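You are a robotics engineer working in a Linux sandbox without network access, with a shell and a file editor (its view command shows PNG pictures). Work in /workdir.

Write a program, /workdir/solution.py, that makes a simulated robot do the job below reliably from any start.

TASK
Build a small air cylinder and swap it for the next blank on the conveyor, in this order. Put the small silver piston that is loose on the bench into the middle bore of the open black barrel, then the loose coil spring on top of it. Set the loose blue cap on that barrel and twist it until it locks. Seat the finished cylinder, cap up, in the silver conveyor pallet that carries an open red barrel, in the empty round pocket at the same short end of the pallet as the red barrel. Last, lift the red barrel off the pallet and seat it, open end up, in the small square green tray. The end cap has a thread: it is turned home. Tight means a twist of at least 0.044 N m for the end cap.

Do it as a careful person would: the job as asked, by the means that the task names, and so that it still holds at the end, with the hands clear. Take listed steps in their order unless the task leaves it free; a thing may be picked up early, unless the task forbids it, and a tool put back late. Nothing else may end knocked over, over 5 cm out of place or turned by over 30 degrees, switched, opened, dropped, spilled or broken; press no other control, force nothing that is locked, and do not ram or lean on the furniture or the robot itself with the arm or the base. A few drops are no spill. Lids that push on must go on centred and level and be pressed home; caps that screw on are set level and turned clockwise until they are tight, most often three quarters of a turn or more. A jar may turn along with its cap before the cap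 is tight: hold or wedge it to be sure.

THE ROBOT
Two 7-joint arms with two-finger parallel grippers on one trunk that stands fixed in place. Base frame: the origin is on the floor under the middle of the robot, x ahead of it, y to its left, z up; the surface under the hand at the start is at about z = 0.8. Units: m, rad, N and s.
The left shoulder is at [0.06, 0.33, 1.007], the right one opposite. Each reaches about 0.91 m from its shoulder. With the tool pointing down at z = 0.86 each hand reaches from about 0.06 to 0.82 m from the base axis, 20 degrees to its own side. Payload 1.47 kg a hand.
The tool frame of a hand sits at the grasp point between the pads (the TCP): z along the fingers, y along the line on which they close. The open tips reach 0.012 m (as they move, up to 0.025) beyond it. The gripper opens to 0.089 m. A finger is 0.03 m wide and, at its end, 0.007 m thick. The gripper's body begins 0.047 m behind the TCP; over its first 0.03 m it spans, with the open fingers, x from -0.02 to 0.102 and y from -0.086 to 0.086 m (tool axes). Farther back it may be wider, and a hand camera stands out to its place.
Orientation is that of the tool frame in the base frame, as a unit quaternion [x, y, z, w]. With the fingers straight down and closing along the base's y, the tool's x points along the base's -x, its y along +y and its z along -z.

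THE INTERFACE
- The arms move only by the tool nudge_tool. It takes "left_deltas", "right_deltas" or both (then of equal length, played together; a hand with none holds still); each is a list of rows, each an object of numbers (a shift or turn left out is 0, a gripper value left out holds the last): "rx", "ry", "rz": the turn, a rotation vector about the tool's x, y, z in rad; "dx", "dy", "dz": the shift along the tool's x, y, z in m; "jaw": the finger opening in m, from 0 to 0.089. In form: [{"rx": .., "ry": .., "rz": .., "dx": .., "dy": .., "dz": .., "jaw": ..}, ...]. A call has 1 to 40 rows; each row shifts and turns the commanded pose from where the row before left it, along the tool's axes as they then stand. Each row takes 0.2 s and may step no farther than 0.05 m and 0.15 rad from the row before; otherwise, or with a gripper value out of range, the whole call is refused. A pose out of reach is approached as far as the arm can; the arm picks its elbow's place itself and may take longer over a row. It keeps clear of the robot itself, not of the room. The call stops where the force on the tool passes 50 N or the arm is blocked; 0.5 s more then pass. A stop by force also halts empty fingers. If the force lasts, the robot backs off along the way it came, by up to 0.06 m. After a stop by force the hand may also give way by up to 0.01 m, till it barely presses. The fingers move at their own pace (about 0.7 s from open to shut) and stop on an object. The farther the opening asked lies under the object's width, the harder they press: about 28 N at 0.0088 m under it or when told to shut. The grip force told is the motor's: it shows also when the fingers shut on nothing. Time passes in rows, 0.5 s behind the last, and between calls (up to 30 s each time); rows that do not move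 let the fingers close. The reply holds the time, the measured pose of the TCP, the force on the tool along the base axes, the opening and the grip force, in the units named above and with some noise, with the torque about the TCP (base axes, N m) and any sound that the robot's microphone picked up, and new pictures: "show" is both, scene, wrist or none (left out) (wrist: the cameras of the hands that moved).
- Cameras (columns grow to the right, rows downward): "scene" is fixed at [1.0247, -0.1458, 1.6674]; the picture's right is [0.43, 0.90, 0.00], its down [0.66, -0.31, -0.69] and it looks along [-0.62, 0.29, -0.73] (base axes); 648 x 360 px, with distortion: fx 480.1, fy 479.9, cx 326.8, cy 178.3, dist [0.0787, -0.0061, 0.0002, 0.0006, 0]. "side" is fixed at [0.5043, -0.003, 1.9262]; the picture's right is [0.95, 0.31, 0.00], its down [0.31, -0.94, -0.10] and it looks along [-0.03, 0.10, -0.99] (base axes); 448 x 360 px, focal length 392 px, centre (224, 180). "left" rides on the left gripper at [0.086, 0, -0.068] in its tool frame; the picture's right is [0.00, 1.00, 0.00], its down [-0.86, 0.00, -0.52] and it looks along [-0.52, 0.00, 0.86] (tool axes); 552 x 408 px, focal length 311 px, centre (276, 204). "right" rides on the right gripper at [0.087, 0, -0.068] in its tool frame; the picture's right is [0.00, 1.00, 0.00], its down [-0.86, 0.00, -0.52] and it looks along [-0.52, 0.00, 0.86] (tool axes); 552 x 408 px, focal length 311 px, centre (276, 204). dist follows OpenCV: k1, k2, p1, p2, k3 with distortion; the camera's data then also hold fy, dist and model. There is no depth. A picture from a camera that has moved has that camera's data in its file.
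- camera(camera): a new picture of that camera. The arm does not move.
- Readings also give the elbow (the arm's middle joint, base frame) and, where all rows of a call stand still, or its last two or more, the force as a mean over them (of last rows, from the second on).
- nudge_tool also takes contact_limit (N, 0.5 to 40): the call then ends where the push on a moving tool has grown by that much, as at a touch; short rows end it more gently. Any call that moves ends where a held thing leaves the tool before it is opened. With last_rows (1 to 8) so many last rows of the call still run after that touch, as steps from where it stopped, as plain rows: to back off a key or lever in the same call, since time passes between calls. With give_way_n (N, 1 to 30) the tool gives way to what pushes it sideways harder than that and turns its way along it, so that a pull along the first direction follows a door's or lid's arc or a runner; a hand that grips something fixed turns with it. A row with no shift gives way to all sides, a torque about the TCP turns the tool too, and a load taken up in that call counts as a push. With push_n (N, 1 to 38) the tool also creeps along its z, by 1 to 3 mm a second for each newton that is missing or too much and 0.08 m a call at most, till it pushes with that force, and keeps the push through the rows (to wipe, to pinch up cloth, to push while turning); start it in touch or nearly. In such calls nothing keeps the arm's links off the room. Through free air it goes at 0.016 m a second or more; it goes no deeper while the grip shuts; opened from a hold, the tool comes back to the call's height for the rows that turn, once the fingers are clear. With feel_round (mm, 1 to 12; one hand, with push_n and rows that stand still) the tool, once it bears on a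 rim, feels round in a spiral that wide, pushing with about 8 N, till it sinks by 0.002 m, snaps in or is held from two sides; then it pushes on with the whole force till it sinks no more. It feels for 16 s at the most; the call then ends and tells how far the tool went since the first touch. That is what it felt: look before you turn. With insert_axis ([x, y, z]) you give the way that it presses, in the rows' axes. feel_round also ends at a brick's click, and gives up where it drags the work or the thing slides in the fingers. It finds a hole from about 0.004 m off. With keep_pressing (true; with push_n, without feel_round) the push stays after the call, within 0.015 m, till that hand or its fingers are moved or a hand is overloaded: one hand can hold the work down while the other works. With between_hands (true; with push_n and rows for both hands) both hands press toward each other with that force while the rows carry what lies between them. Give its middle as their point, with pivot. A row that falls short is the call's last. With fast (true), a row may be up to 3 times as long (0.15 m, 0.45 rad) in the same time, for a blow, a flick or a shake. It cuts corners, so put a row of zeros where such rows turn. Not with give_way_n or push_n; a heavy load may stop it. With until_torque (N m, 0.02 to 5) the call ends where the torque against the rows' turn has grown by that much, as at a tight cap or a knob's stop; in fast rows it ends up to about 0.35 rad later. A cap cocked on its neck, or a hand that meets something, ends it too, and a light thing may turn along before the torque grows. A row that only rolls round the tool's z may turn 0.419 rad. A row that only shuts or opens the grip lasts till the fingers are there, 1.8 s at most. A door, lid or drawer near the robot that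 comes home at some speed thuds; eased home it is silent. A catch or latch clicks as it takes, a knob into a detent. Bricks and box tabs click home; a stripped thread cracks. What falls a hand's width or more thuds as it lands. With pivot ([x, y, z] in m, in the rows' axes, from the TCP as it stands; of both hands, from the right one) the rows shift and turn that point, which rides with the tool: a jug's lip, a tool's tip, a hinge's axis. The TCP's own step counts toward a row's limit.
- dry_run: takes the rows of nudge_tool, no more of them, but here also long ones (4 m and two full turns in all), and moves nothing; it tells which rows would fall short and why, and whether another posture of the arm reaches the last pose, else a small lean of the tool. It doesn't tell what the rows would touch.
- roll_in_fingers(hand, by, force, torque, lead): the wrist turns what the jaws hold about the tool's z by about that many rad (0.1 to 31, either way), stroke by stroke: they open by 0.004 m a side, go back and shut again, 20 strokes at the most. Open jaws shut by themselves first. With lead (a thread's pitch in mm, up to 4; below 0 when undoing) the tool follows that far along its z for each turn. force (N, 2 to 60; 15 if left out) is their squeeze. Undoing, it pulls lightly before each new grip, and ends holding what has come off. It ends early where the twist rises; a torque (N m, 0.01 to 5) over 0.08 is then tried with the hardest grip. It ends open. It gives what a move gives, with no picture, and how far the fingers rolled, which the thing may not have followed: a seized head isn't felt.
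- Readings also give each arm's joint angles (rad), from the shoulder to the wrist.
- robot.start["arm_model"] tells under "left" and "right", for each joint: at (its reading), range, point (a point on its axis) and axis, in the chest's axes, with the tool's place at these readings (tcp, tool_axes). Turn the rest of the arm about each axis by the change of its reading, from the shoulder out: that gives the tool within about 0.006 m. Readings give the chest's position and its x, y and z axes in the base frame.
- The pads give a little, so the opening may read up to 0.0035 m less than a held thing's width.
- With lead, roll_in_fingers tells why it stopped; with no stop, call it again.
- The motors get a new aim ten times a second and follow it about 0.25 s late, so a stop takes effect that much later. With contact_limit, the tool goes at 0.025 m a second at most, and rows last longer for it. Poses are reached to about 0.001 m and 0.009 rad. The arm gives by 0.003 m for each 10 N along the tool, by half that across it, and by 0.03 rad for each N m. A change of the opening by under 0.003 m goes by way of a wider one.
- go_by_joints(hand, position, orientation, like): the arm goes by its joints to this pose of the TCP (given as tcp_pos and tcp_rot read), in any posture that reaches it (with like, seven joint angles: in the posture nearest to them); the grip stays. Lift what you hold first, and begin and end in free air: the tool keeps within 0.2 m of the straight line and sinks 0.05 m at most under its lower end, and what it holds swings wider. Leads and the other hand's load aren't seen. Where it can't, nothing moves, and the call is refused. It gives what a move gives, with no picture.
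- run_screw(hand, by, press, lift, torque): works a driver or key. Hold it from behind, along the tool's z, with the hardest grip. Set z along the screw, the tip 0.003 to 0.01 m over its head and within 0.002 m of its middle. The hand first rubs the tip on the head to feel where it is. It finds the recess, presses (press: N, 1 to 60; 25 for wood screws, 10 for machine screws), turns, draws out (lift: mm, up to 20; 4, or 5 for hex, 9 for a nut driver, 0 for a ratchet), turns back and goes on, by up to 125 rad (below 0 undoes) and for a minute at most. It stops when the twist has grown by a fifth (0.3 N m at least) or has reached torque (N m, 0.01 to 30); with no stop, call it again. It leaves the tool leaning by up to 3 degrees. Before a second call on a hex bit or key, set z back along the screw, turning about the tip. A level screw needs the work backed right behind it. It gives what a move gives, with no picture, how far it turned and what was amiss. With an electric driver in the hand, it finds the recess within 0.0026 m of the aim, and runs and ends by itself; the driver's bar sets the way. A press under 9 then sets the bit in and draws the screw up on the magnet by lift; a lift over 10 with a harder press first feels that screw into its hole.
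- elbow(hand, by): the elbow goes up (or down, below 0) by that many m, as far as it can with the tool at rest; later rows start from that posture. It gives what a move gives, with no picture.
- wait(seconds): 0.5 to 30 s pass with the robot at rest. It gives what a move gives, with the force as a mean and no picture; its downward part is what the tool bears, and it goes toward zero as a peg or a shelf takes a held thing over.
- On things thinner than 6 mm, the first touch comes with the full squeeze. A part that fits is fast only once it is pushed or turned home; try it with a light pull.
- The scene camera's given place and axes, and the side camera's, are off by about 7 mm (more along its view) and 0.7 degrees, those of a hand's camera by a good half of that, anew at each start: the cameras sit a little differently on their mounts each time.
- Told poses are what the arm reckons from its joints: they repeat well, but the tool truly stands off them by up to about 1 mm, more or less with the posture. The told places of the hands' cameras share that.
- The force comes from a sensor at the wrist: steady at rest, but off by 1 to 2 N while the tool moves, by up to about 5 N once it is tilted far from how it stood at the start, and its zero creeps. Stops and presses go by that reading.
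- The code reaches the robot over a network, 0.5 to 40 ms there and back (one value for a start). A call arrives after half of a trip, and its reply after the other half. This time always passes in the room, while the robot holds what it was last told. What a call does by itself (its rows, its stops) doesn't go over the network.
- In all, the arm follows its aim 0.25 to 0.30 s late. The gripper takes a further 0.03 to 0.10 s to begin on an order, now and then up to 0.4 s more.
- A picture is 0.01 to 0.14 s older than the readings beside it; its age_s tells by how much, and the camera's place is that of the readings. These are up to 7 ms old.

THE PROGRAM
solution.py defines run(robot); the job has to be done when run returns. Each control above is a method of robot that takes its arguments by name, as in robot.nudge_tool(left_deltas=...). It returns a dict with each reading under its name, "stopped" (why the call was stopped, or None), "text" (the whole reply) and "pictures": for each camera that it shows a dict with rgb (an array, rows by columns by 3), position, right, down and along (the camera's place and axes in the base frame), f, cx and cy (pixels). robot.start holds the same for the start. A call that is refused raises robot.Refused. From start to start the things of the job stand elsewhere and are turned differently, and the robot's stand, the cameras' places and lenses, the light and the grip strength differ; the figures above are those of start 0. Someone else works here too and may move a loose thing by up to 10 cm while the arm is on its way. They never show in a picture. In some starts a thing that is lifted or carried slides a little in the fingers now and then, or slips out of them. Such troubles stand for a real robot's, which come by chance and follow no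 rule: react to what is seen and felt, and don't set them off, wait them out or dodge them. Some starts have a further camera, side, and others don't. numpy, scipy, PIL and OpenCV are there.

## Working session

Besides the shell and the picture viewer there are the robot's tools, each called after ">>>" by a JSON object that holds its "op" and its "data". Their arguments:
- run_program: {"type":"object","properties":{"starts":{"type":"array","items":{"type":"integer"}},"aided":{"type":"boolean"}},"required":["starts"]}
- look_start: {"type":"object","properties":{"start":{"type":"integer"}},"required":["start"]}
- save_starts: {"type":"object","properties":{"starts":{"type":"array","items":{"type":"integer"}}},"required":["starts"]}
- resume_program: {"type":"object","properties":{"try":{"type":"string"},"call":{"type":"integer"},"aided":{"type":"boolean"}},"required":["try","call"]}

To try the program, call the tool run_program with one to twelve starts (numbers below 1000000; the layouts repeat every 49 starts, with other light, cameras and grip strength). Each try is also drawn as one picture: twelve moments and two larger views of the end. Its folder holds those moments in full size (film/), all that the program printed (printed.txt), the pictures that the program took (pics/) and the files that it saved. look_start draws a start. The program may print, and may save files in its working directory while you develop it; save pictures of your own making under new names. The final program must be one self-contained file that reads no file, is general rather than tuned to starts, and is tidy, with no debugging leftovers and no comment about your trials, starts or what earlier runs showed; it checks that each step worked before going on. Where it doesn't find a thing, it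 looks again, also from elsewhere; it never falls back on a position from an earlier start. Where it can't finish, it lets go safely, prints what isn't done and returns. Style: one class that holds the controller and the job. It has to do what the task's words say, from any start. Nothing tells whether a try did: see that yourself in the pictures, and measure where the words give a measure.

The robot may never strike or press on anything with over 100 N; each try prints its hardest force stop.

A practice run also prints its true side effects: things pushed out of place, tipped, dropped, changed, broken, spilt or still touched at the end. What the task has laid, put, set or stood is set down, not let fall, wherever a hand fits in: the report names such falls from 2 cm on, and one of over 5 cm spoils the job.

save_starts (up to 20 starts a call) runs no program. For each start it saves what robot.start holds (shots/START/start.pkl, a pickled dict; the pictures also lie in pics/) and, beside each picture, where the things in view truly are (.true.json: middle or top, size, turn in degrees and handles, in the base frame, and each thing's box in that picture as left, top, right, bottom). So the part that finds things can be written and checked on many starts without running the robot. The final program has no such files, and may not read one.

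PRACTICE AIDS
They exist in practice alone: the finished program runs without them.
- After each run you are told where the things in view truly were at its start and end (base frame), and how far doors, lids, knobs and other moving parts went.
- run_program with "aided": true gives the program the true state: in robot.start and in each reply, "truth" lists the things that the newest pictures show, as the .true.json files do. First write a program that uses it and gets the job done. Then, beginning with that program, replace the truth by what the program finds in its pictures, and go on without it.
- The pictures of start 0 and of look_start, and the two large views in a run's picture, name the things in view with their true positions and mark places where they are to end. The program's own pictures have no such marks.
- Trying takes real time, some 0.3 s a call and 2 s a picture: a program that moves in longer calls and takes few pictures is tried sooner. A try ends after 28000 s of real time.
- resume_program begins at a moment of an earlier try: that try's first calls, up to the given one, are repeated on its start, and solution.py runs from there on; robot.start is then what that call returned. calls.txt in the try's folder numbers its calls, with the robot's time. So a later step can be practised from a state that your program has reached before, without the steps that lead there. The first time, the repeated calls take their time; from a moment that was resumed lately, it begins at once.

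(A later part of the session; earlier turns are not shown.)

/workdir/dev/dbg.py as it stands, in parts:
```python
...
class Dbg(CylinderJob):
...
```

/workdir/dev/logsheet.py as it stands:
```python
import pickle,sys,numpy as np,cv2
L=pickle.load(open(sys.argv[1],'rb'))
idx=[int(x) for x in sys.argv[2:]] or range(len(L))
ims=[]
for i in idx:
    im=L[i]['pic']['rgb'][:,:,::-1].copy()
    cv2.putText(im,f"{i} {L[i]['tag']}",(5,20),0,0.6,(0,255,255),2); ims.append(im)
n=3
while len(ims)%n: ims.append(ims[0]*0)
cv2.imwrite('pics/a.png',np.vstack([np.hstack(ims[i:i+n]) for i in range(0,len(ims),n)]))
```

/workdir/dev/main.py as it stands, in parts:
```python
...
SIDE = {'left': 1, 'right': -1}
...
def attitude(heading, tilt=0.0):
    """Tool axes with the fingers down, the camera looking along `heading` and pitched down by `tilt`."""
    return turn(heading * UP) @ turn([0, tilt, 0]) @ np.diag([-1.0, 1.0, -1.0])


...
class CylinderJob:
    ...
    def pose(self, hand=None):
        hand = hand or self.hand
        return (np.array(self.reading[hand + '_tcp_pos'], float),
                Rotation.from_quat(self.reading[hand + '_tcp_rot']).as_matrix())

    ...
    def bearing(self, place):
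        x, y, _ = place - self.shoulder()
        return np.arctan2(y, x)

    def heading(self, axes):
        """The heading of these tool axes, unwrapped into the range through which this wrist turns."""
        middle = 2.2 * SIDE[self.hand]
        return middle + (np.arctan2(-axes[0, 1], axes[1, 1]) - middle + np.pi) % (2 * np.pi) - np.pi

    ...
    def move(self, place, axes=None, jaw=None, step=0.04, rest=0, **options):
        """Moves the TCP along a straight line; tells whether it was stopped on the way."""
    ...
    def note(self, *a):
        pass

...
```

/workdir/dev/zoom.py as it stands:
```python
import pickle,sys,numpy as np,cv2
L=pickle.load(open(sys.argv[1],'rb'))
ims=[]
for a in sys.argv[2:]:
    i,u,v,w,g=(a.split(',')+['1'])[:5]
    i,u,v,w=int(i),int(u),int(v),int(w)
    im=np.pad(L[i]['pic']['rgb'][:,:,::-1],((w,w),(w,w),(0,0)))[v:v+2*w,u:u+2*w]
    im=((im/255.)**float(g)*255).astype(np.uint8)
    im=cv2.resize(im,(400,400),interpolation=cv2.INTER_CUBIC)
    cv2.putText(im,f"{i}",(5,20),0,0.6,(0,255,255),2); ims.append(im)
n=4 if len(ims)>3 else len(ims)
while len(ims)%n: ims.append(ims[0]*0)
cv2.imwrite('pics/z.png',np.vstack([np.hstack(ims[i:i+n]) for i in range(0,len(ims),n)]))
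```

>>> {"op": "run_program", "data": {"starts": [1,4,6], "aided": true}}

```text
start 1: the program ran to its end; ended at 125 s after 126 calls; force stops 0; side effects: none; picture: runs/012_start1/film.png
truly, at the start (base frame, m): small piston middle [0.299, -0.091, 0.811], turned 175.0 degrees; barrel black top [0.435, -0.058, 0.802], turned -64.0 degrees; coil spring middle [0.398, -0.296, 0.808], turned -66.0 degrees; narrow-bore barrel middle [0.435, -0.058, 0.812], turned -27.0 degrees; pallet 07 front left pocket top [0.711, 0.224, 0.965], turned -90.0 degrees; wide-bore barrel middle [0.711, 0.158, 0.977], turned -80.0 degrees; green sample tray top [0.573, 0.002, 0.804], turned -173.0 degrees
truly, at the end (base frame, m): small piston middle [0.435, -0.057, 0.813], turned 155.0 degrees; barrel black top [0.434, -0.057, 0.802], turned -64.0 degrees; coil spring middle [0.434, -0.057, 0.815], turned -51.0 degrees; narrow-bore barrel middle [0.434, -0.057, 0.812], turned -27.0 degrees; pallet 07 front left pocket top [0.711, 0.224, 0.965], turned -90.0 degrees; wide-bore barrel middle [0.711, 0.158, 0.977], turned -80.0 degrees; green sample tray top [0.573, 0.002, 0.804], turned -173.0 degrees; green sample tray middle [0.573, 0.002, 0.805], turned -173.0 degrees; relay module middle [0.6, -0.128, 0.821], turned -78.0 degrees; end cap middle [0.43, -0.203, 0.804], turned -90.0 degrees; left data plug middle [0.714, -0.039, 0.856], turned -90.0 degrees; left data plug back screw middle [0.738, -0.039, 0.864], turned to 0.0 degrees (shut 0.0, open 720.0); breaker box door middle [0.261, -0.133, 0.65], turned to 0.0 degrees (shut 0.0, open 100.0); left data cable middle [0.76, -0.042, 0.651]; workpiece pallet middle [0.767, 0.191, 0.951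], turned -90.0 degrees; right data plug middle [0.727, -0.395, 0.856], turned -90.0 degrees
truly, parts that move: left data plug back screw turns from 0 (shut) to 720 (open) degrees: 0 at the start, 0 to 0 on the way, 0 at the end; breaker box door turns from 0 (shut) to 100 (open) degrees: 0 at the start, 0 to 0 on the way, 0 at the end; left data plug front screw turns from 0 (shut) to 720 (open) degrees: 0 at the start, 0 to 0 on the way, 0 at the end; belt start button slides from 0 (shut) to 3 (open) mm: -0 at the start, -0 to -0 on the way, -0 at the end; circuit breaker turns from 0 (shut) to 50 (open) degrees: 50 at the start, 50 to 50 on the way, 50 at the end

start 4: the program ran to its end; ended at 107 s after 99 calls; force stops 0; side effects: none; picture: runs/012_start4/film.png
truly, at the start (base frame, m): small piston middle [0.259, -0.201, 0.811], turned 147.0 degrees; barrel black top [0.498, -0.182, 0.802], turned -115.0 degrees; coil spring middle [0.319, -0.31, 0.808], turned 136.0 degrees; narrow-bore barrel middle [0.498, -0.182, 0.812], turned -78.0 degrees; pallet 07 front left pocket top [0.711, 0.274, 0.965], turned -90.0 degrees; wide-bore barrel middle [0.711, 0.208, 0.977], turned -80.0 degrees; green sample tray top [0.571, -0.031, 0.804], turned -177.0 degrees; end cap middle [0.347, -0.2, 0.804], turned -90.0 degrees; relay module middle [0.517, -0.125, 0.821], turned -78.0 degrees; green sample tray middle [0.571, -0.031, 0.805], turned -177.0 degrees
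truly, at the end (base frame, m): small piston middle [0.498, -0.181, 0.813], turned 107.0 degrees; barrel black top [0.498, -0.181, 0.802], turned -115.0 degrees; coil spring middle [0.497, -0.181, 0.815], turned 103.0 degrees; narrow-bore barrel middle [0.498, -0.181, 0.812], turned -78.0 degrees; pallet 07 front left pocket top [0.711, 0.274, 0.965], turned -90.0 degrees; wide-bore barrel middle [0.711, 0.208, 0.977], turned -80.0 degrees; green sample tray top [0.571, -0.031, 0.804], turned -177.0 degrees; relay module middle [0.517, -0.125, 0.821], turned -78.0 degrees; green sample tray middle [0.571, -0.031, 0.805], turned -177.0 degrees; right data plug front screw middle [0.703, -0.345, 0.864], turned to 0.0 degrees (shut 0.0, open 720.0); end cap middle [0.347, -0.2, 0.804], turned -90.0 degrees; right data plug middle [0.727, -0.345, 0.856], turned -90.0 degrees; belt start button middle [0.555, -0.445, 0.854], slid to -0.0 (shut 0.0, open 0.003); main switch middle [0.622, -0.453, 0.861], turned to 90.0 degrees (shut 0.0, open 90.0); left data plug front screw middle [0.69, 0.011, 0.864], turned to 0.0 degrees (shut 0.0, open 720.0); left data plug middle [0.714, 0.011, 0.856], turned -90.0 degrees
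truly, parts that move: left data plug front screw turns from 0 (shut) to 720 (open) degrees: 0 at the start, 0 to 0 on the way, 0 at the end; left data plug back screw turns from 0 (shut) to 720 (open) degrees: 0 at the start, 0 to 0 on the way, 0 at the end; right data plug front screw turns from 0 (shut) to 720 (open) degrees: 0 at the start, 0 to 0 on the way, 0 at the end; belt start button slides from 0 (shut) to 3 (open) mm: -0 at the start, -0 to -0 on the way, -0 at the end; right data plug back screw turns from 0 (shut) to 720 (open) degrees: 0 at the start, 0 to 0 on the way, 0 at the end; main switch turns from 0 (shut) to 90 (open) degrees: 90 at the start, 90 to 90 on the way, 90 at the end; belt stop button slides from 0 (shut) to 3 (open) mm: -0 at the start, -0 to -0 on the way, -0 at the end; belt direction switch turns from 0 (shut) to 90 (open) degrees: 0 at the start, 0 to 0 on the way, 0 at the end

start 6: the program ran to its end; ended at 340 s after 292 calls; force stops 0; side effects: none; picture: runs/012_start6/film.png
truly, at the start (base frame, m): small piston middle [0.459, 0.087, 0.811], turned -99.0 degrees; barrel black top [0.358, 0.276, 0.802], turned -148.0 degrees; coil spring middle [0.447, 0.144, 0.808], turned -101.0 degrees; narrow-bore barrel middle [0.358, 0.276, 0.812], turned -111.0 degrees; pallet 07 front left pocket top [0.344, 0.732, 0.965], turned -45.0 degrees; wide-bore barrel middle [0.391, 0.685, 0.977], turned -35.0 degrees; green sample tray top [0.401, 0.479, 0.804], turned -108.0 degrees; green sample tray middle [0.401, 0.479, 0.805], turned -108.0 degrees; end cap middle [0.518, 0.235, 0.804], turned -45.0 degrees; left data plug front screw middle [0.515, 0.531, 0.864], turned to 0.0 degrees (shut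 0.0, open 720.0)
truly, at the end (base frame, m): small piston middle [0.459, 0.087, 0.811], turned -99.0 degrees; barrel black top [0.358, 0.276, 0.802], turned -148.0 degrees; coil spring middle [0.447, 0.144, 0.808], turned -101.0 degrees; narrow-bore barrel middle [0.358, 0.276, 0.812], turned -111.0 degrees; pallet 07 front left pocket top [0.344, 0.732, 0.965], turned -45.0 degrees; wide-bore barrel middle [0.391, 0.685, 0.977], turned -35.0 degrees; green sample tray top [0.401, 0.479, 0.804], turned -108.0 degrees; end cap middle [0.518, 0.235, 0.804], turned -45.0 degrees
truly, parts that move: left data plug front screw turns from 0 (shut) to 720 (open) degrees: 0 at the start, 0 to 0 on the way, 0 at the end; left data plug back screw turns from 0 (shut) to 720 (open) degrees: 0 at the start, 0 to 0 on the way, 0 at the end; circuit breaker turns from 0 (shut) to 50 (open) degrees: 50 at the start, 50 to 50 on the way, 50 at the end
solution.py:98: RuntimeWarning: invalid value encountered in divide
  edge = np.nan_to_num(slope ** 2 / (np.abs(slope) ** 2 + 0.03 ** 2))
```

```bash
cd /workdir; cut -c1-900 runs/012_start1/say.txt | head -120; echo; grep -v aim runs/012_start4/say.txt | cut -c1-150 | tail -n +7 | grep -v look; echo;  head -40 runs/012_start6/say.txt | cut -c1-200| grep -v look
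```

```text
   0.0 dict_items([('stopped', None), ('text', 'right hand would fall short: row 1, 2 (row 1: joint 7 at its end (1 is at the shoulder); short by 0.006 m and 0.0 rad; no clear posture reaches the last pose from here)'), ('right hand would fall short', 'row 1, 2 (row 1: joint 7 at its end (1 is at the shoulder); short by 0.006 m and 0.0 rad; no clear posture reaches the last pose from here)'), ('truth', [{'name': 'small piston', 'centre': [0.299, -0.091, 0.811], 'size': [0.016, 0.016, 0.022], 'yaw': 175.0, 'tilt': 0, 'foot_top_z': [0.8, 0.822]}, {'name': 'barrel black', 'top': [0.435, -0.058, 0.802], 'size': [0.017, 0.017], 'yaw': -64.0}, {'name': 'coil spring', 'centre': [0.398, -0.296, 0.808], 'size': [0.015, 0.015, 0.016], 'yaw': -66.0, 'tilt': 0, 'foot_top_z': [0.8, 0.816]}, {'name': 'narrow-bore barrel', 'centre': [0.435, -0.058, 0.812], 'size': [0.04, 0.04, 0.025], 'yaw': -27.0, 'ti
   3.0 look 0 cal call 2
   4.7 look 1 cal call 4
   7.3 look 2 cal call 6
   9.8 look 3 cal call 8
  11.6 look 4 cal call 10
  11.6 mount [-3.858  -1.512   4.763   2.7706 -3.8185  2.5353] [ 0.4355 -0.057   0.8   ] 0.9167
  11.6    TRUE black barrel [0.435, -0.058, 0.812] -27.0 0
  15.0 look 5 survey call 12
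  16.6 look 6 survey call 14
  19.7 look 7 piston call 16
  22.9 look 8 piston call 18
  24.2 look 9 piston call 20
  24.2 [0] [0.8 1.  0. ] 0.273
  24.2 [1] [0.8 0.8 0. ] 0.4642
  24.2 [2] [0.6 1.  0. ] 0.3172
  24.2 [0, 2] [0.8 1.  0. ] 0.294
  24.2 [0, 1, 2] [0.8 1.  0. ] 0.3478
  29.1 grip right [0.3068, -0.0885, 0.8402] F [0.1, 0.0, 0.0] jaw 0.008 22.6 
  29.1 grip [ 7.0438  0.5896 40.216 ]
  29.1 look 10 gripped call 24
  32.2 look 11 target call 27
  32.2 barrel [-0.228  -0.0975 -0.0001] 0.9286
  32.2 look 12 air call 28
  33.6 aim [ 0.0602  0.4352 -0.    ]
  34.7 aim [ 0.2521 -0.269  -0.    ]
  35.9 aim [-0.6123  0.0391 -0.    ]
  37.0 aim [ 0.1231  0.1089 -0.    ]
  37.0 look 13 hover call 33
  37.0    TRUE piston [0.434, -0.058, 0.838] 149.0 0
  38.9 STOP right [0.4425, -0.0588, 0.863] F [0.0, -0.1, 0.2] jaw 0.008 23.2 stopped in row 7 (right hand): the force on the tool changed by as much as was asked; the commanded pose now l
  38.9 down right [0.4425, -0.0588, 0.863] F [0.0, -0.1, 0.2] jaw 0.008 23.2 stopped in row 7 (right hand): the force on the tool changed by as much as was asked; the commanded pose now l
  38.9 bottom [ 0.0769 -0.0089 22.8317]
  38.9 look 14 blocked call 35
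  40.8 aim [0.6092 0.3849 0.    ]
  41.9 aim [0.2363 0.3283 0.    ]
  43.0 aim [-0.7752 -0.4496  0.    ]
  44.1 aim [0.6062 0.187  0.    ]
  45.3 aim [-0.4834 -0.0797  0.    ]
  46.4 aim [0.5982 0.107  0.    ]
  47.5 aim [-0.4709  0.0828  0.    ]
  48.7 aim [-0.3341  0.211   0.    ]
  49.8 look 15 hover call 46
  49.8    TRUE piston [0.434, -0.057, 0.838] 149.0 1
  51.7 STOP right [0.4417, -0.0579, 0.8632] F [-0.2, 0.1, 0.0] jaw 0.008 23.1 stopped in row 7 (right hand): the force on the tool changed by as much as was asked; the commanded pose now l
  51.7 down right [0.4417, -0.0579, 0.8632] F [-0.2, 0.1, 0.0] jaw 0.008 23.1 stopped in row 7 (right hand): the force on the tool changed by as much as was asked; the commanded pose now l
  51.7 bottom [-0.6799  1.3048 23.0432]
  51.7 look 16 blocked call 48
  53.6 aim [0.3187 0.7808 0.    ]
  54.7 aim [-0.2089 -0.1445 -0.    ]
  55.8 aim [-0.2089 -0.1445 -0.    ]
  57.0 aim [-0.0597 -0.1873 -0.    ]
  57.0 look 17 hover call 54
  57.0    TRUE piston [0.435, -0.058, 0.838] 148.0 1
  58.9 STOP right [0.4429, -0.0589, 0.8631] F [-0.2, 0.2, 0.6] jaw 0.008 23.7 stopped in row 7 (right hand): the force on the tool changed by as much as was asked; the commanded pose now l
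  58.9 down right [0.4429, -0.0589, 0.8631] F [-0.2, 0.2, 0.6] jaw 0.008 23.7 stopped in row 7 (right hand): the force on the tool changed by as much as was asked; the commanded pose now l
  58.9 bottom [ 0.8456  0.2472 22.8843]
  58.9 look 18 blocked call 56
  60.8 aim [ 0.3243 -0.0632  0.    ]
  61.9 aim [0.1965 0.2731 0.    ]
  63.0 aim [ 0.088  -0.0911  0.    ]
  63.0 look 19 hover call 61
  63.0    TRUE piston [0.434, -0.057, 0.838] 149.0 0
  64.8 STOP right [0.4425, -0.0581, 0.8632] F [0.0, -0.2, 0.1] jaw 0.008 23.1 stopped in row 6 (right hand): the force on the tool changed by as much as was asked; the commanded pose now l
  64.8 down right [0.4425, -0.0581, 0.8632] F [0.0, -0.2, 0.1] jaw 0.008 23.1 stopped in row 6 (right hand): the force on the tool changed by as much as was asked; the commanded pose now l
  64.8 bottom [ 0.552   0.577  22.9459]
  64.8 look 20 blocked call 63
  66.7 aim [ 0.2079 -0.0628  0.    ]
  66.7 look 21 hover call 66
  66.7    TRUE piston [0.434, -0.058, 0.838] 149.0 0
  68.5 STOP right [0.442, -0.0592, 0.8631] F [-0.3, 0.2, -0.1] jaw 0.008 23.6 stopped in row 7 (right hand): the force on the tool changed by as much as was asked; the commanded pose now l
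  68.5 down right [0.442, -0.0592, 0.8631] F [-0.3, 0.2, -0.1] jaw 0.008 23.6 stopped in row 7 (right hand): the force on the tool changed by as much as was asked; the commanded pose now l
  68.5 bottom [ 0.052  -0.523  22.8459]
  68.5 look 22 blocked call 68
  70.4 aim [ 0.2126  0.4312 -0.    ]
  71.6 aim [ 0.1973 -0.3946 -0.    ]
  72.7 aim [ 0.0924 -0.1367 -0.    ]
  72.7 look 23 hover call 73
  72.7    TRUE piston [0.433, -0.057, 0.838] 149.0 0
  74.5 STOP right [0.4406, -0.0579, 0.8632] F [-0.1, 0.0, 0.2] jaw 0.008 23.9 stopped in row 7 (right hand): the force on the tool changed by as much as was asked; the commanded pose now l
  74.5 down right [0.4406, -0.0579, 0.8632] F [-0.1, 0.0, 0.2] jaw 0.008 23.9 stopped in row 7 (right hand): the force on the tool changed by as much as was asked; the commanded pose now l
  74.5 bottom [-1.4441  0.6249 22.9563]
  74.5 look 24 blocked call 75
  76.4 aim [-0.0842  0.595   0.    ]
  77.6 aim [ 0.1357 -0.1212  0.    ]
  77.6 look 25 hover call 79
  77.6    TRUE piston [0.435, -0.058, 0.838] 149.0 1
  79.5 STOP right [0.4435, -0.0589, 0.863] F [-0.1, -0.2, 0.4] jaw 0.008 22.8 stopped in row 7 (right hand): the force on the tool changed by as much as was asked; the commanded pose now l
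  79.5 down right [0.4435, -0.0589, 0.863] F [-0.1, -0.2, 0.4] jaw 0.008 22.8 stopped in row 7 (right hand): the force on the tool changed by as much as was asked; the commanded pose now l
  79.5 bottom [ 1.336   0.0411 22.7931]
  79.5 look 26 blocked call 81
  83.6 look 27 check call 86
  85.0 look 28 check call 88
  85.0    TRUE piston [0.435, -0.058, 0.813] 155.0 0
  85.0    TRUE black barrel [0.435, -0.058, 0.812] -27.0 0
  89.2 look 29 spring call 91
  92.4 look 30 spring call 93
  93.7 look 31 spring call 95
  93.7 [0] [ 1.2 -1.   0. ] 0.4198
  93.7 [1] [0.6 1.4 0. ] 0.5703
  93.7 [2] [-0.2  0.6  0. ] 0.4586
  93.7 [0, 2] [1.4 0.6 0. ] 0.4217
  93.7 [0, 1, 2] [0.8 1.2 0. ] 0.4482
  98.5 grip right [0.3986, -0.295, 0.834] F [0.2, -0.1, 0.3] jaw 0.015 14.2 
  98.5 grip [-0.2349  0.2921 33.9991]
  98.5 look 32 gripped call 99
 102.0 look 33 target call 102
 102.0 barrel [-0.4706  0.2321 -0.0001] 0.9405
 102.0 look 34 air call 103
 103.6 aim [0.2358 0.8259 0.    ]
 104.8 aim [-0.0976 -0.5871 -0.    ]
 105.9 aim [0.0665 0.3013 0.    ]
 107.0 aim [-0.0096  0.009  -0.    ]
 107.0 look 35 hover call 108
 107.0    TRUE spring [0.435, -0.057, 0.835] -53.0 2
 109.0 STOP right [0.435, -0.0576, 0.8569] F [-0.1, -0.7, 0.6] jaw 0.015 14.3 stopped in row 7 (right hand): the force on the tool changed by as much as was asked; the commanded pose now l
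 109.0 down right [0.435, -0.0576, 0.8569] F [-0.1, -0.7, 0.6] jaw 0.015 14.3 stopped in row 7 (right hand): the force on the tool changed by as much as was asked; the commanded pose now l
 109.0 bottom [ 0.6096 -0.009  22.9099]
 109.0 look 36 blocked call 110
 110.8 aim [ 0.8606  0.1216 -0.    ]

  11.8 mount [-7.4448 -4.9351  9.9932 -7.3355 14.7557 -5.5683] [ 0.4986 -0.181   0.8   ] 0.7357
  11.8    TRUE black barrel [0.498, -0.182, 0.812] -78.0 0
  25.1 [0] [-0.8  1.2  0. ] 0.2456
  25.1 [1] [-2.  1.  0.] 0.4709
  25.1 [2] [-1.2  1.2  0. ] 0.3356
  25.1 [0, 2] [-1.   1.2  0. ] 0.2831
  25.1 [0, 1, 2] [-1.2  1.   0. ] 0.3335
  29.8 grip right [0.2651, -0.1989, 0.8387] F [0.0, -0.3, 0.2] jaw 0.0079 23.8 
  29.8 grip [ 7.1207 -0.6674 38.7433]
  33.5 barrel [-2.4716  0.3114 -0.0001] 0.8571
  39.9    TRUE piston [0.497, -0.181, 0.838] 106.0 1
  41.8 STOP right [0.5028, -0.1836, 0.861] F [0.1, 0.0, 1.1] jaw 0.0076 24.1 stopped in row 6 (right hand): the force on the tool changed by as much a
  41.8 down right [0.5028, -0.1836, 0.861] F [0.1, 0.0, 1.1] jaw 0.0076 24.1 stopped in row 6 (right hand): the force on the tool changed by as much a
  41.8 bottom [ 0.0985 -0.3721 22.2396]
  45.0    TRUE piston [0.496, -0.181, 0.838] 106.0 1
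  47.0 STOP right [0.5015, -0.1838, 0.861] F [0.2, -0.5, 0.5] jaw 0.0076 23.5 stopped in row 7 (right hand): the force on the tool changed by as much 
  47.0 down right [0.5015, -0.1838, 0.861] F [0.2, -0.5, 0.5] jaw 0.0076 23.5 stopped in row 7 (right hand): the force on the tool changed by as much 
  47.0 bottom [-0.5576  0.0271 22.1798]
  50.2    TRUE piston [0.497, -0.182, 0.838] 106.0 1
  54.3 down right [0.5034, -0.1837, 0.8503] F [-0.1, 0.0, 0.2] jaw 0.0076 24.1 
  54.3 bottom [ 1.4199  0.4275 11.4934]
  59.5    TRUE piston [0.498, -0.182, 0.813] 107.0 0
  59.5    TRUE black barrel [0.498, -0.181, 0.812] -78.0 0
  69.8 [0] [1. 3. 0.] 0.3603
  69.8 [1] [-2.   2.8  0. ] 0.5155
  69.8 [2] [-1.8  3.4  0. ] 0.469
  69.8 [0, 2] [-0.4  2.2  0. ] 0.3993
  69.8 [0, 1, 2] [-0.4  2.2  0. ] 0.4133
  74.5 grip right [0.3027, -0.3933, 0.8346] F [0.2, -0.5, 0.3] jaw 0.0151 16.6 
  74.5 grip [ 0.6253  0.0545 34.5981]
  78.4 barrel [-0.0079  0.625  -0.0001] 0.8452
  84.8    TRUE spring [0.497, -0.181, 0.837] 104.0 0
  87.1 STOP right [0.4969, -0.1795, 0.8568] F [0.0, -0.2, 0.8] jaw 0.0151 16.2 stopped in row 9 (right hand): the force on the tool changed by as much
  87.1 down right [0.4969, -0.1795, 0.8568] F [0.0, -0.2, 0.8] jaw 0.0151 16.2 stopped in row 9 (right hand): the force on the tool changed by as much
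  87.1 bottom [ 0.3986  0.7582 22.1988]
  93.9    TRUE spring [0.496, -0.181, 0.836] 104.0 0
  96.0 STOP right [0.4958, -0.1801, 0.8566] F [0.0, -0.4, 0.7] jaw 0.0151 16.4 stopped in row 8 (right hand): the force on the tool changed by as much
  96.0 down right [0.4958, -0.1801, 0.8566] F [0.0, -0.4, 0.7] jaw 0.0151 16.4 stopped in row 8 (right hand): the force on the tool changed by as much
  96.0 bottom [-0.7005  0.4426 22.0015]
  99.2    TRUE spring [0.498, -0.182, 0.836] 104.0 1
 102.2 down right [0.4967, -0.181, 0.8505] F [0.1, -0.4, 0.2] jaw 0.0151 16.1 
 102.2 bottom [ 0.0167 -0.0538 15.9117]
 107.4    TRUE spring [0.497, -0.181, 0.815] 103.0 0
 107.4    TRUE black barrel [0.498, -0.181, 0.812] -78.0 0

   0.0 dict_items([('stopped', None), ('text', 'left hand would fall short: row 2 (row 2: the arm is stretched; short by 0.405 m and 0.0 rad; no clear posture reaches the last pose from here)'), ('lef
   9.9 mount [ -2.5705   0.3425  -3.2535 -10.4297   8.0351 -12.7031] [0.3577 0.2763 0.8   ] 0.9905
   9.9    TRUE black barrel [0.358, 0.276, 0.812] -111.0 0
  18.6 [0] [3.  1.2 0. ] 0.1321
  18.6 [1] [3.2 3.  0. ] 0.1348
  18.6 [2] [3.2 2.  0. ] 0.2004
  18.6 [0, 2] [3.2 1.6 0. ] 0.1634
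  18.6 [0, 1, 2] [3.2 1.8 0. ] 0.1491
  22.4 grip left [0.2162, 0.1722, 1.0976] F [-0.3, -0.3, -0.1] jaw 0.0037 0.1 
  22.4 grip [-223.7325 -134.5624  296.4356]
  27.7 barrel [ 1.2812 -0.1729 -0.    ] 1.0
  31.5 aim [  9.5403 -55.2639  -0.    ]
  35.5 aim [101.6535 133.0556  -0.    ]
  36.2 aim [ 95.7341 158.0689  -0.    ]
  37.0 aim [ 96.1403 158.8361  -0.    ]
  37.7 aim [ 96.1403 158.8361  -0.    ]
  38.5 aim [ 96.1403 158.8361  -0.    ]
  39.2 aim [ 96.1403 158.8361  -0.    ]
  40.0 aim [ 96.1403 158.8361  -0.    ]
  40.7    TRUE piston [0.459, 0.087, 0.811] -99.0 0
  44.7 down left [0.0479, 0.0576, 1.2998] F [-0.2, 0.2, 0.1] jaw 0.0037 0.0 
  44.7 bottom [ -95.0535 -158.1556  203.8082]
  56.0 aim [ 264.1804 -555.8257   -0.    ]
  59.3 aim [ 558.6732 -163.3945   -0.    ]
  60.5 aim [564.2047 -57.4784  -0.    ]
```

```bash
cd /workdir; head -30 runs/012_start6/calls.txt | cut -c1-260; python - <<'EOF'
import pickle,numpy as np
np.set_printoptions(precision=3,suppress=True)
L=pickle.load(open('runs/012_start6/log.pkl','rb'))
for e in L[:12]:
    p,R=e['pose']; print(e['tag'],p,np.degrees(np.arctan2(-R[0,1],R[1,1])).round(1),R[:,2])
EOF
grep -m1 STOP runs/012_start1/say.txt; grep -h -m1 "commanded pose" runs/012_start1/calls.txt | cut -c1-600; python dev/logsheet.py runs/012_start4/log.pkl 0 1 2 3 4 5; python dev/zoom.py runs/012_start1/log.pkl 10,276,290,60 12,276,290,60 13,276,290,60,0.6 14,276,290,60,0.6 32,276,290,60 35,276,290,60,0.6 27,276,210,60,0.6 28,276,80,60,0.6
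```

```text
1 0.0 s dry_run
2 2.2 s nudge_tool
3 2.2 s camera
4 3.0 s nudge_tool
5 3.0 s camera
6 5.5 s nudge_tool
7 5.5 s camera
8 8.1 s nudge_tool
9 8.1 s camera
10 9.9 s nudge_tool
11 9.9 s camera
12 11.6 s nudge_tool
13 11.6 s camera
14 13.1 s nudge_tool
15 13.1 s camera
16 15.1 s nudge_tool
17 15.1 s camera
18 17.9 s nudge_tool
19 17.9 s camera
20 18.6 s nudge_tool
21 18.6 s camera
22 20.1 s nudge_tool
23 20.8 s nudge_tool
24 22.4 s nudge_tool
25 22.4 s camera
26 25.6 s nudge_tool
27 27.7 s nudge_tool
28 27.7 s camera
29 27.8 s camera
30 31.5 s nudge_tool
cal [0.287 0.33  1.109] 58.4 [-0.001  0.002 -1.   ]
cal [0.287 0.329 1.108] 58.4 [-0.003 -0.004 -1.   ]
cal [0.337 0.328 1.118] -1.8 [-0.004  0.004 -1.   ]
cal [0.287 0.33  1.108] -61.8 [ 0.001 -0.003 -1.   ]
cal [0.234 0.301 1.218] -61.8 [-0.001 -0.002 -1.   ]
survey [0.22  0.224 1.268] -52.7 [-0.003  0.004 -1.   ]
survey [0.22  0.225 1.238] -52.7 [-0.18   0.23  -0.956]
piston [0.164 0.153 1.097] -65.0 [-0.002 -0.003 -1.   ]
piston [0.216 0.172 1.098] 12.4 [-0.004  0.002 -1.   ]
piston [0.216 0.172 1.098] 12.3 [-0.004  0.002 -1.   ]
gripped [0.216 0.172 1.098] 12.3 [-0.004  0.002 -1.   ]
target [0.383 0.342 1.343] 15.6 [ 0.  0. -1.]
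  38.9 STOP right [0.4425, -0.0588, 0.863] F [0.0, -0.1, 0.2] jaw 0.008 23.2 stopped in row 7 (right hand): the force on the tool changed by as much as was asked; the commanded pose now l
```

View /workdir/pics/a.png

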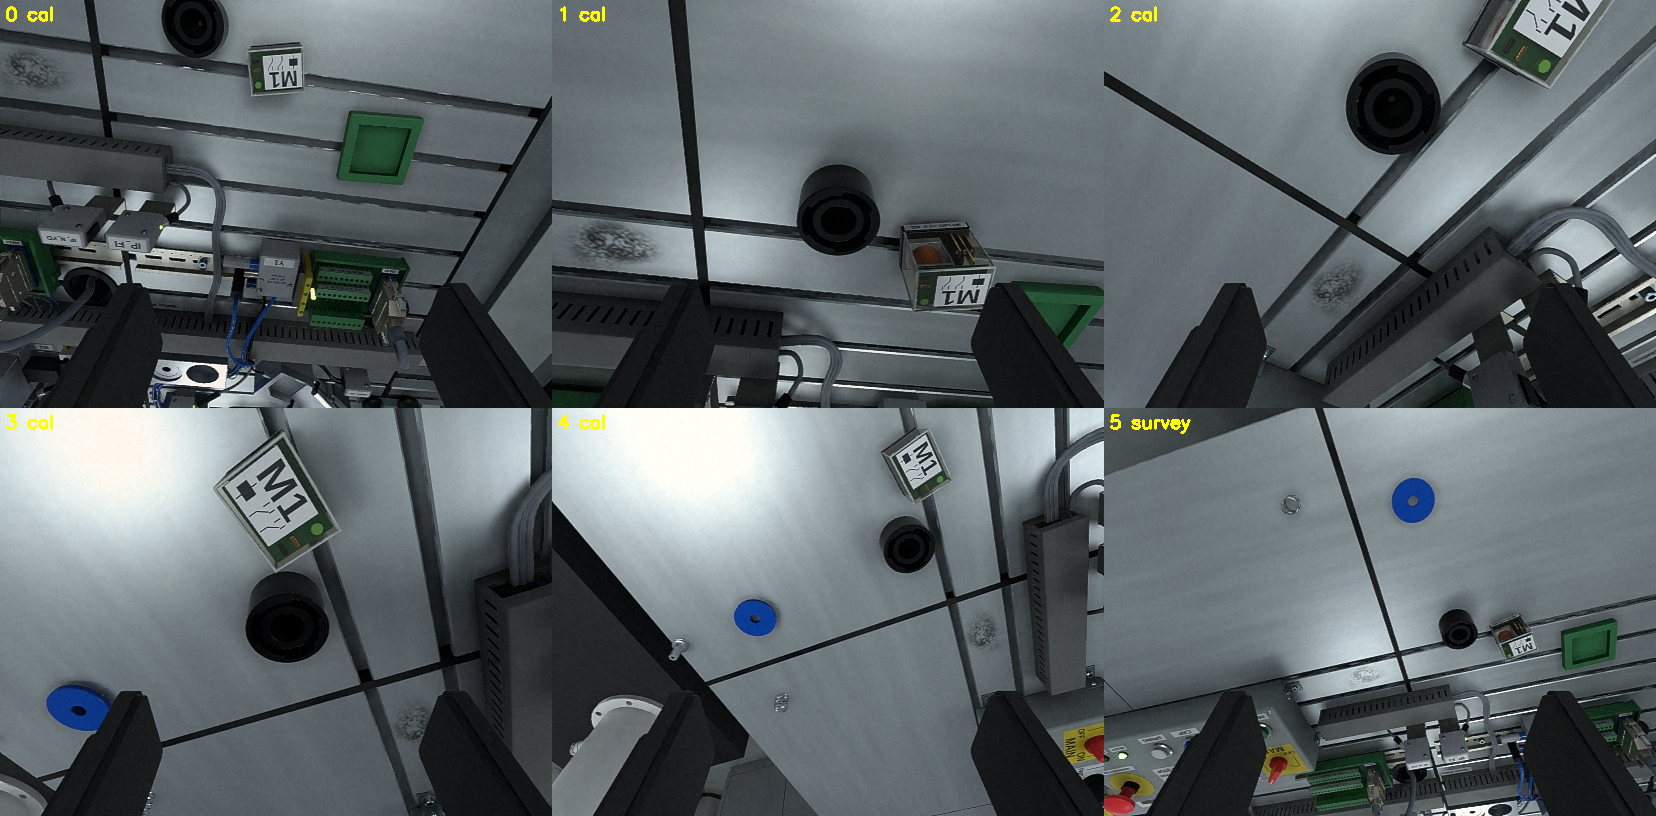

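View /workdir/pics/z.png

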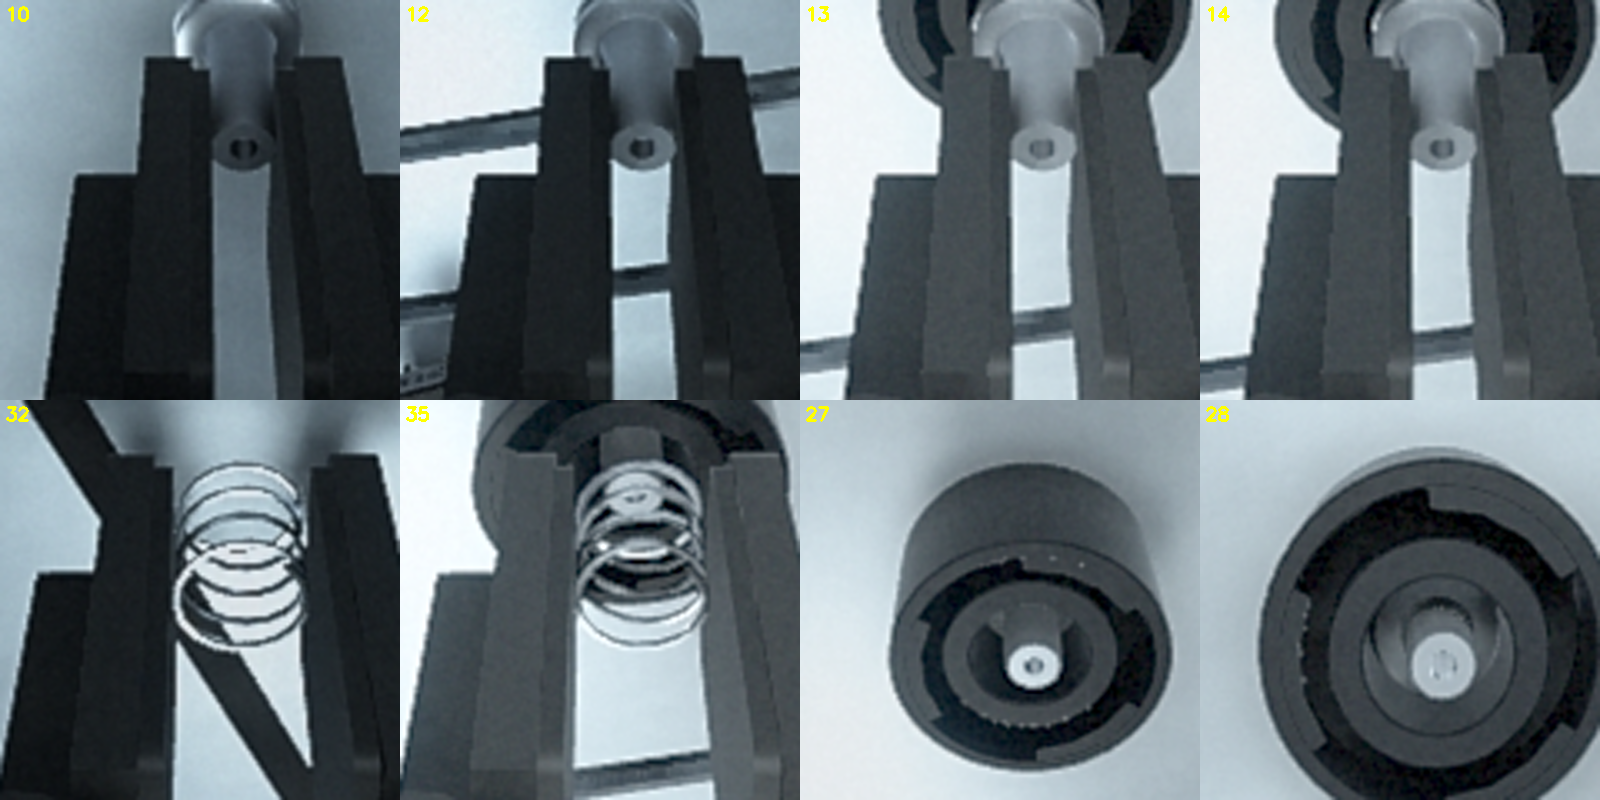

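```bash
cd /workdir; cat > dev/x2.py <<'EOF'


def run(robot):
    j = Dbg(robot)
    def rep(tag):
        r=j.reading; h=j.hand; p,R=j.pose()
        j.note(tag,p,np.degrees(j.heading(R)).round(),r[h+'_joint angles'],r[h+'_elbow'],[ (k,v) for k,v in r.items() if 'short' in k or 'allow' in k and k.startswith(h)])
        for k in list(r):
            if 'short' in k: del r[k]
    def dry(rows):
        return robot.dry_run(**{j.hand + '_deltas': rows})['text']
    j.note({h:[x['range'] for x in robot.start['arm_model'][h]['joints']] if 'joints' in robot.start['arm_model'][h] else robot.start['arm_model'][h] for h in SIDE})
    for hand,pts in (('left',[(0.308,0.293),(0.27,0.2),(0.42,0.27),(0.56,-0.015)]),('right',[(0.27,0.02),(0.265,-0.32),(0.28,-0.41),(0.47,-0.35),(0.52,-0.04)])):
        j.hand=hand
        for xy in pts:
            p=np.r_[xy,0.92]
            j.move(p,attitude(j.bearing(p)+SIDE[hand]*0.7),rest=2); rep('AT %s bearing %d'%(xy,np.degrees(j.bearing(p))))
            j.goal[hand]=j.pose()
            for sg in (1,-1):
                j.note('   turn',-sg*10,'deg/row:',dry([{'dz':0.08}]+[{'rz':sg*0.1745}]*30)[:230].replace('\n',' | '))
            j.note('   up',dry([{'dz':-0.04}]*8)[:230])
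        j.move(*j.home[hand]); j.goal[hand]=j.pose()
    j.hand='left'
    p=np.array([0.265,0.312,1.0]); j.move(p,attitude(2.1)); j.note(j.reading['text'])
EOF
cat dev/main.py dev/dbg.py dev/x2.py > solution.py
```

```text
(no output)
```

>>> {"op": "run_program", "data": {"starts": [25]}}

```text
start 25: the program ran to its end; ended at 16 s after 39 calls; force stops 0; side effects: none; picture: runs/013_start25/film.png
truly, at the start (base frame, m): small piston middle [0.506, 0.024, 0.811], turned 1.0 degrees; barrel black top [0.308, 0.293, 0.802], turned 45.0 degrees; coil spring middle [0.31, 0.127, 0.808], turned 33.0 degrees; narrow-bore barrel middle [0.308, 0.293, 0.812], turned 82.0 degrees; pallet 07 front left pocket top [0.344, 0.732, 0.965], turned -45.0 degrees; wide-bore barrel middle [0.391, 0.685, 0.977], turned -35.0 degrees; green sample tray top [0.424, 0.426, 0.804], turned 135.0 degrees; end cap middle [0.431, 0.148, 0.804], turned -45.0 degrees
truly, at the end (base frame, m): small piston middle [0.506, 0.024, 0.811], turned 1.0 degrees; barrel black top [0.308, 0.293, 0.802], turned 45.0 degrees; coil spring middle [0.31, 0.127, 0.808], turned 33.0 degrees; narrow-bore barrel middle [0.308, 0.293, 0.812], turned 82.0 degrees; pallet 07 front left pocket top [0.344, 0.732, 0.965], turned -45.0 degrees; wide-bore barrel middle [0.391, 0.685, 0.977], turned -35.0 degrees; green sample tray top [0.424, 0.426, 0.804], turned 135.0 degrees; end cap middle [0.431, 0.148, 0.804], turned -45.0 degrees; relay module middle [0.498, 0.321, 0.821], turned -33.0 degrees; green sample tray middle [0.424, 0.426, 0.805], turned 135.0 degrees; breaker box door middle [0.279, 0.161, 0.65], turned to 0.0 degrees (shut 0.0, open 100.0); left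 data plug middle [0.532, 0.548, 0.856], turned -45.0 degrees; belt start button middle [0.742, 0.113, 0.854], slid to -0.0 (shut 0.0, open 0.003); right data plug front screw middle [0.776, 0.289, 0.864], turned to 0.0 degrees (shut 0.0, open 720.0); right data plug middle [0.793, 0.306, 0.856], turned -45.0 degrees; main switch middle [0.795, 0.155, 0.861], turned to 90.0 degrees (shut 0.0, open 90.0)
truly, parts that move: circuit breaker turns from 0 (shut) to 50 (open) degrees: 50 at the start, 50 to 50 on the way, 50 at the end; breaker box door turns from 0 (shut) to 100 (open) degrees: 0 at the start, 0 to 0 on the way, 0 at the end; right data plug front screw turns from 0 (shut) to 720 (open) degrees: 0 at the start, 0 to 0 on the way, 0 at the end; belt start button slides from 0 (shut) to 3 (open) mm: -0 at the start, -0 to -0 on the way, -0 at the end; belt stop button slides from 0 (shut) to 3 (open) mm: -0 at the start, -0 to -0 on the way, -0 at the end; main switch turns from 0 (shut) to 90 (open) degrees: 90 at the start, 90 to 90 on the way, 90 at the end
```

```bash
cd /workdir; cat runs/013_start25/say.txt | sed -E 's/row (([0-9]+), )[0-9, ]+/row \2../' | cut -c1-420
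```

```text
   0.0 {'left': {'at': [-1.0287, -0.68714, 0.31137, 1.65213, 0.233, 2.1403, 2.48483], 'range': [[-3.05433, 3.05433], [-2.02458, 2.05949], [-3.05433, 3.05433], [-0.05236, 3.15905], [-3.05433, 3.05433], [-1.65806, 3.10669], [-3.05433, 3.05433]], 'point': [[0.06, 0.33, 0.0], [0.06, 0.33, 0.0], [-0.0359, 0.1708, 0.2265], [-0.0022, 0.1956, 0.2582], [0.2049, 0.3329, 0.5063], [0.2049, 0.3329, 0.5063], [0.265, 0.3794, 0.4093
   2.8 AT (0.308, 0.293) bearing -8 [0.307  0.2932 0.9197] 32.0 [-1.044, -1.372, 0.913, 2.723, 0.89, 1.634, 2.979] [-0.0459, 0.0659, 1.0961] [("left joints allow a turn about the tool's z of", [6.283, -0.349])]
   2.8    turn -10 deg/row: every row is in reach
   2.8    turn 10 deg/row: left hand would fall short: row 3..(row 3: joint 2, 7 at its end (1 is at the shoulder); short by 0.001 m and 0.07 rad; another posture of the arm reaches the la
   2.8    up every row is in reach
   4.4 AT (0.27, 0.2) bearing -31 [0.2707 0.1993 0.9203] 8.0 [-0.717, -1.473, 0.923, 2.714, 0.935, 1.735, 2.913] [-0.1299, 0.1089, 1.067] [("left joints allow a turn about the tool's z of", [6.283, -0.175])]
   4.4    turn -10 deg/row: every row is in reach
   4.4    turn 10 deg/row: left hand would fall short: row 2..(row 2: the arm would meet the robot's body; short by 0.0 m and 0.105 rad; another posture of the arm reaches the last pose)
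   4.4    up every row is in reach
   6.5 AT (0.42, 0.27) bearing -9 [0.4203 0.2705 0.9206] 31.0 [-1.349, -1.175, 1.171, 2.388, 1.018, 1.536, 3.012] [0.0499, 0.0629, 1.1391] [("left joints allow a turn about the tool's z of", [6.283, -0.175])]
   6.5    turn -10 deg/row: every row is in reach
   6.5    turn 10 deg/row: left hand would fall short: row 3..(row 3: joint 2, 7 at its end (1 is at the shoulder); short by 0.002 m and 0.14 rad; another posture of the arm reaches the last p
   6.5    up left hand would fall short: row 2..(row 2: the arm would meet the other arm; short by 0.031 m and 0.0 rad; another posture of the arm reaches the last pose)
   8.0 AT (0.56, -0.015) bearing -34 [0.4718 0.1643 0.9207] 21.0 [-1.417, -1.299, 1.267, 2.115, 1.183, 1.67, 3.063] [0.0669, 0.0481, 1.1009] [("left joints allow a turn about the tool's z of", [0.524, 0.0])]
   8.0    turn -10 deg/row: every row is in reach
   8.0    turn 10 deg/row: left hand would fall short: row 2..(row 2: joint 7 at its end (1 is at the shoulder); short by 0.002 m and 0.122 rad; another posture of the arm reaches the last pose)
   8.0    up left hand would fall short: row 1..(row 1: the arm would meet the other arm; short by 0.035 m and 0.0 rad; another posture of the arm reaches the last pose)
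  10.0 AT (0.27, 0.02) bearing 59 [0.316  0.0537 1.1549] 0.0 [0.901, -0.012, 0.08, 1.513, 0.0, 1.641, -2.161] [0.087, -0.2889, 1.3008] [("right joints allow a turn about the tool's z of", [0.175, 0.0])]
  10.0    turn -10 deg/row: right hand would fall short: row 1..(row 1: the arm would meet the other arm; short by 0.08 m and 0.0 rad; no clear pos
  10.0    turn 10 deg/row: right hand would fall short: row 1..(row 1: the arm would meet the other arm; short by 0.08 m and 0.0 rad; no clear pos
  10.0    up right hand would fall short: row 4..(row 4: the arm is stretched; short by 0.032 m and 0.0 rad; no clear posture reaches the last pose from here)
  10.9 AT (0.265, -0.32) bearing 2 [0.316  0.0537 1.1549] 0.0 [0.902, -0.012, 0.08, 1.513, 0.0, 1.641, -2.161] [0.087, -0.2889, 1.3008] [("right joints allow a turn about the tool's z of", [0.175, 0.0])]
  10.9    turn -10 deg/row: right hand would fall short: row 1..(row 1: the arm would meet the other arm; short by 0.08 m and 0.0 rad; no clear pos
  10.9    turn 10 deg/row: right hand would fall short: row 1..(row 1: the arm would meet the other arm; short by 0.08 m and 0.0 rad; no clear pos
  10.9    up right hand would fall short: row 4..(row 4: the arm is stretched; short by 0.032 m and 0.0 rad; no clear posture reaches the last pose from here)
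  11.7 AT (0.28, -0.41) bearing -19 [0.316  0.0537 1.1549] 0.0 [0.902, -0.012, 0.08, 1.513, 0.0, 1.641, -2.161] [0.087, -0.2889, 1.3008] [("right joints allow a turn about the tool's z of", [0.175, 0.0])]
  11.7    turn -10 deg/row: right hand would fall short: row 1..(row 1: the arm would meet the other arm; short by 0.08 m and 0.0 rad; no clear pos
  11.7    turn 10 deg/row: right hand would fall short: row 1..(row 1: the arm would meet the other arm; short by 0.08 m and 0.0 rad; no clear pos
  11.7    up right hand would fall short: row 4..(row 4: the arm is stretched; short by 0.032 m and 0.0 rad; no clear posture reaches the last pose from here)
  12.6 AT (0.47, -0.35) bearing -2 [0.316  0.0537 1.1549] 0.0 [0.902, -0.012, 0.08, 1.513, 0.0, 1.641, -2.161] [0.087, -0.2889, 1.3008] [("right joints allow a turn about the tool's z of", [0.175, 0.0])]
  12.6    turn -10 deg/row: right hand would fall short: row 1..(row 1: the arm would meet the other arm; short by 0.08 m and 0.0 rad; no clear pos
  12.6    turn 10 deg/row: right hand would fall short: row 1..(row 1: the arm would meet the other arm; short by 0.08 m and 0.0 rad; no clear pos
  12.6    up right hand would fall short: row 4..(row 4: the arm is stretched; short by 0.032 m and 0.0 rad; no clear posture reaches the last pose from here)
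  13.5 AT (0.52, -0.04) bearing 32 [0.316  0.0537 1.1549] 0.0 [0.902, -0.012, 0.08, 1.513, 0.0, 1.641, -2.161] [0.087, -0.2889, 1.3008] [("right joints allow a turn about the tool's z of", [0.175, 0.0])]
  13.5    turn -10 deg/row: right hand would fall short: row 1..(row 1: the arm would meet the other arm; short by 0.08 m and 0.0 rad; no clear pos
  13.5    turn 10 deg/row: right hand would fall short: row 1..(row 1: the arm would meet the other arm; short by 0.08 m and 0.0 rad; no clear pos
  13.5    up right hand would fall short: row 4..(row 4: the arm is stretched; short by 0.032 m and 0.0 rad; no clear posture reaches the last pose from here)
  15.9 time_s: 15.9
left_tcp_pos: [0.3774, 0.2427, 1.0005]
left_tcp_rot: [-0.395, 0.919, 0.0, 0.002]
left_ft_force: [0.0, -0.2, 0.1]
left_moment: [0.05, 0.0, 0.0]
left_opening: 0.0888
left_grasp_force: 0.1
left_joint angles: [-1.667, -1.721, 0.768, 2.264, 1.115, 2.267, 3.061]
left_elbow: [0.125, 0.0401, 0.9999]
left hand out of reach, approached as far as the arm can: row 5 (row 5: the arm would meet the other arm; short by 0.012 m and 0.122 rad)
right_tcp_pos: [0.316, 0.0536, 1.1549]
right_tcp_rot: [0.0, 1.0, 0.0, 0.0]
right_ft_force: [-0.1, -0.1, -0.2]
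right_moment: [0.01, -0.01, 0.01]
right_opening: 0.0888
right_grasp_force: 0.0
right_joint angles: [0.902, -0.012, 0.08, 1.515, 0.0, 1.641, -2.161]
right_elbow: [0.087, -0.2889, 1.3008]
left joints allow a turn about the tool's z of: [1.745, 0.0]
chest position: [0.0001, 0.0001, 1.007]
chest axes: [[1.0, 0.0, 0.0], [0.0, 1.0, 0.0], [0.0, 0.0, 1.0]]
```

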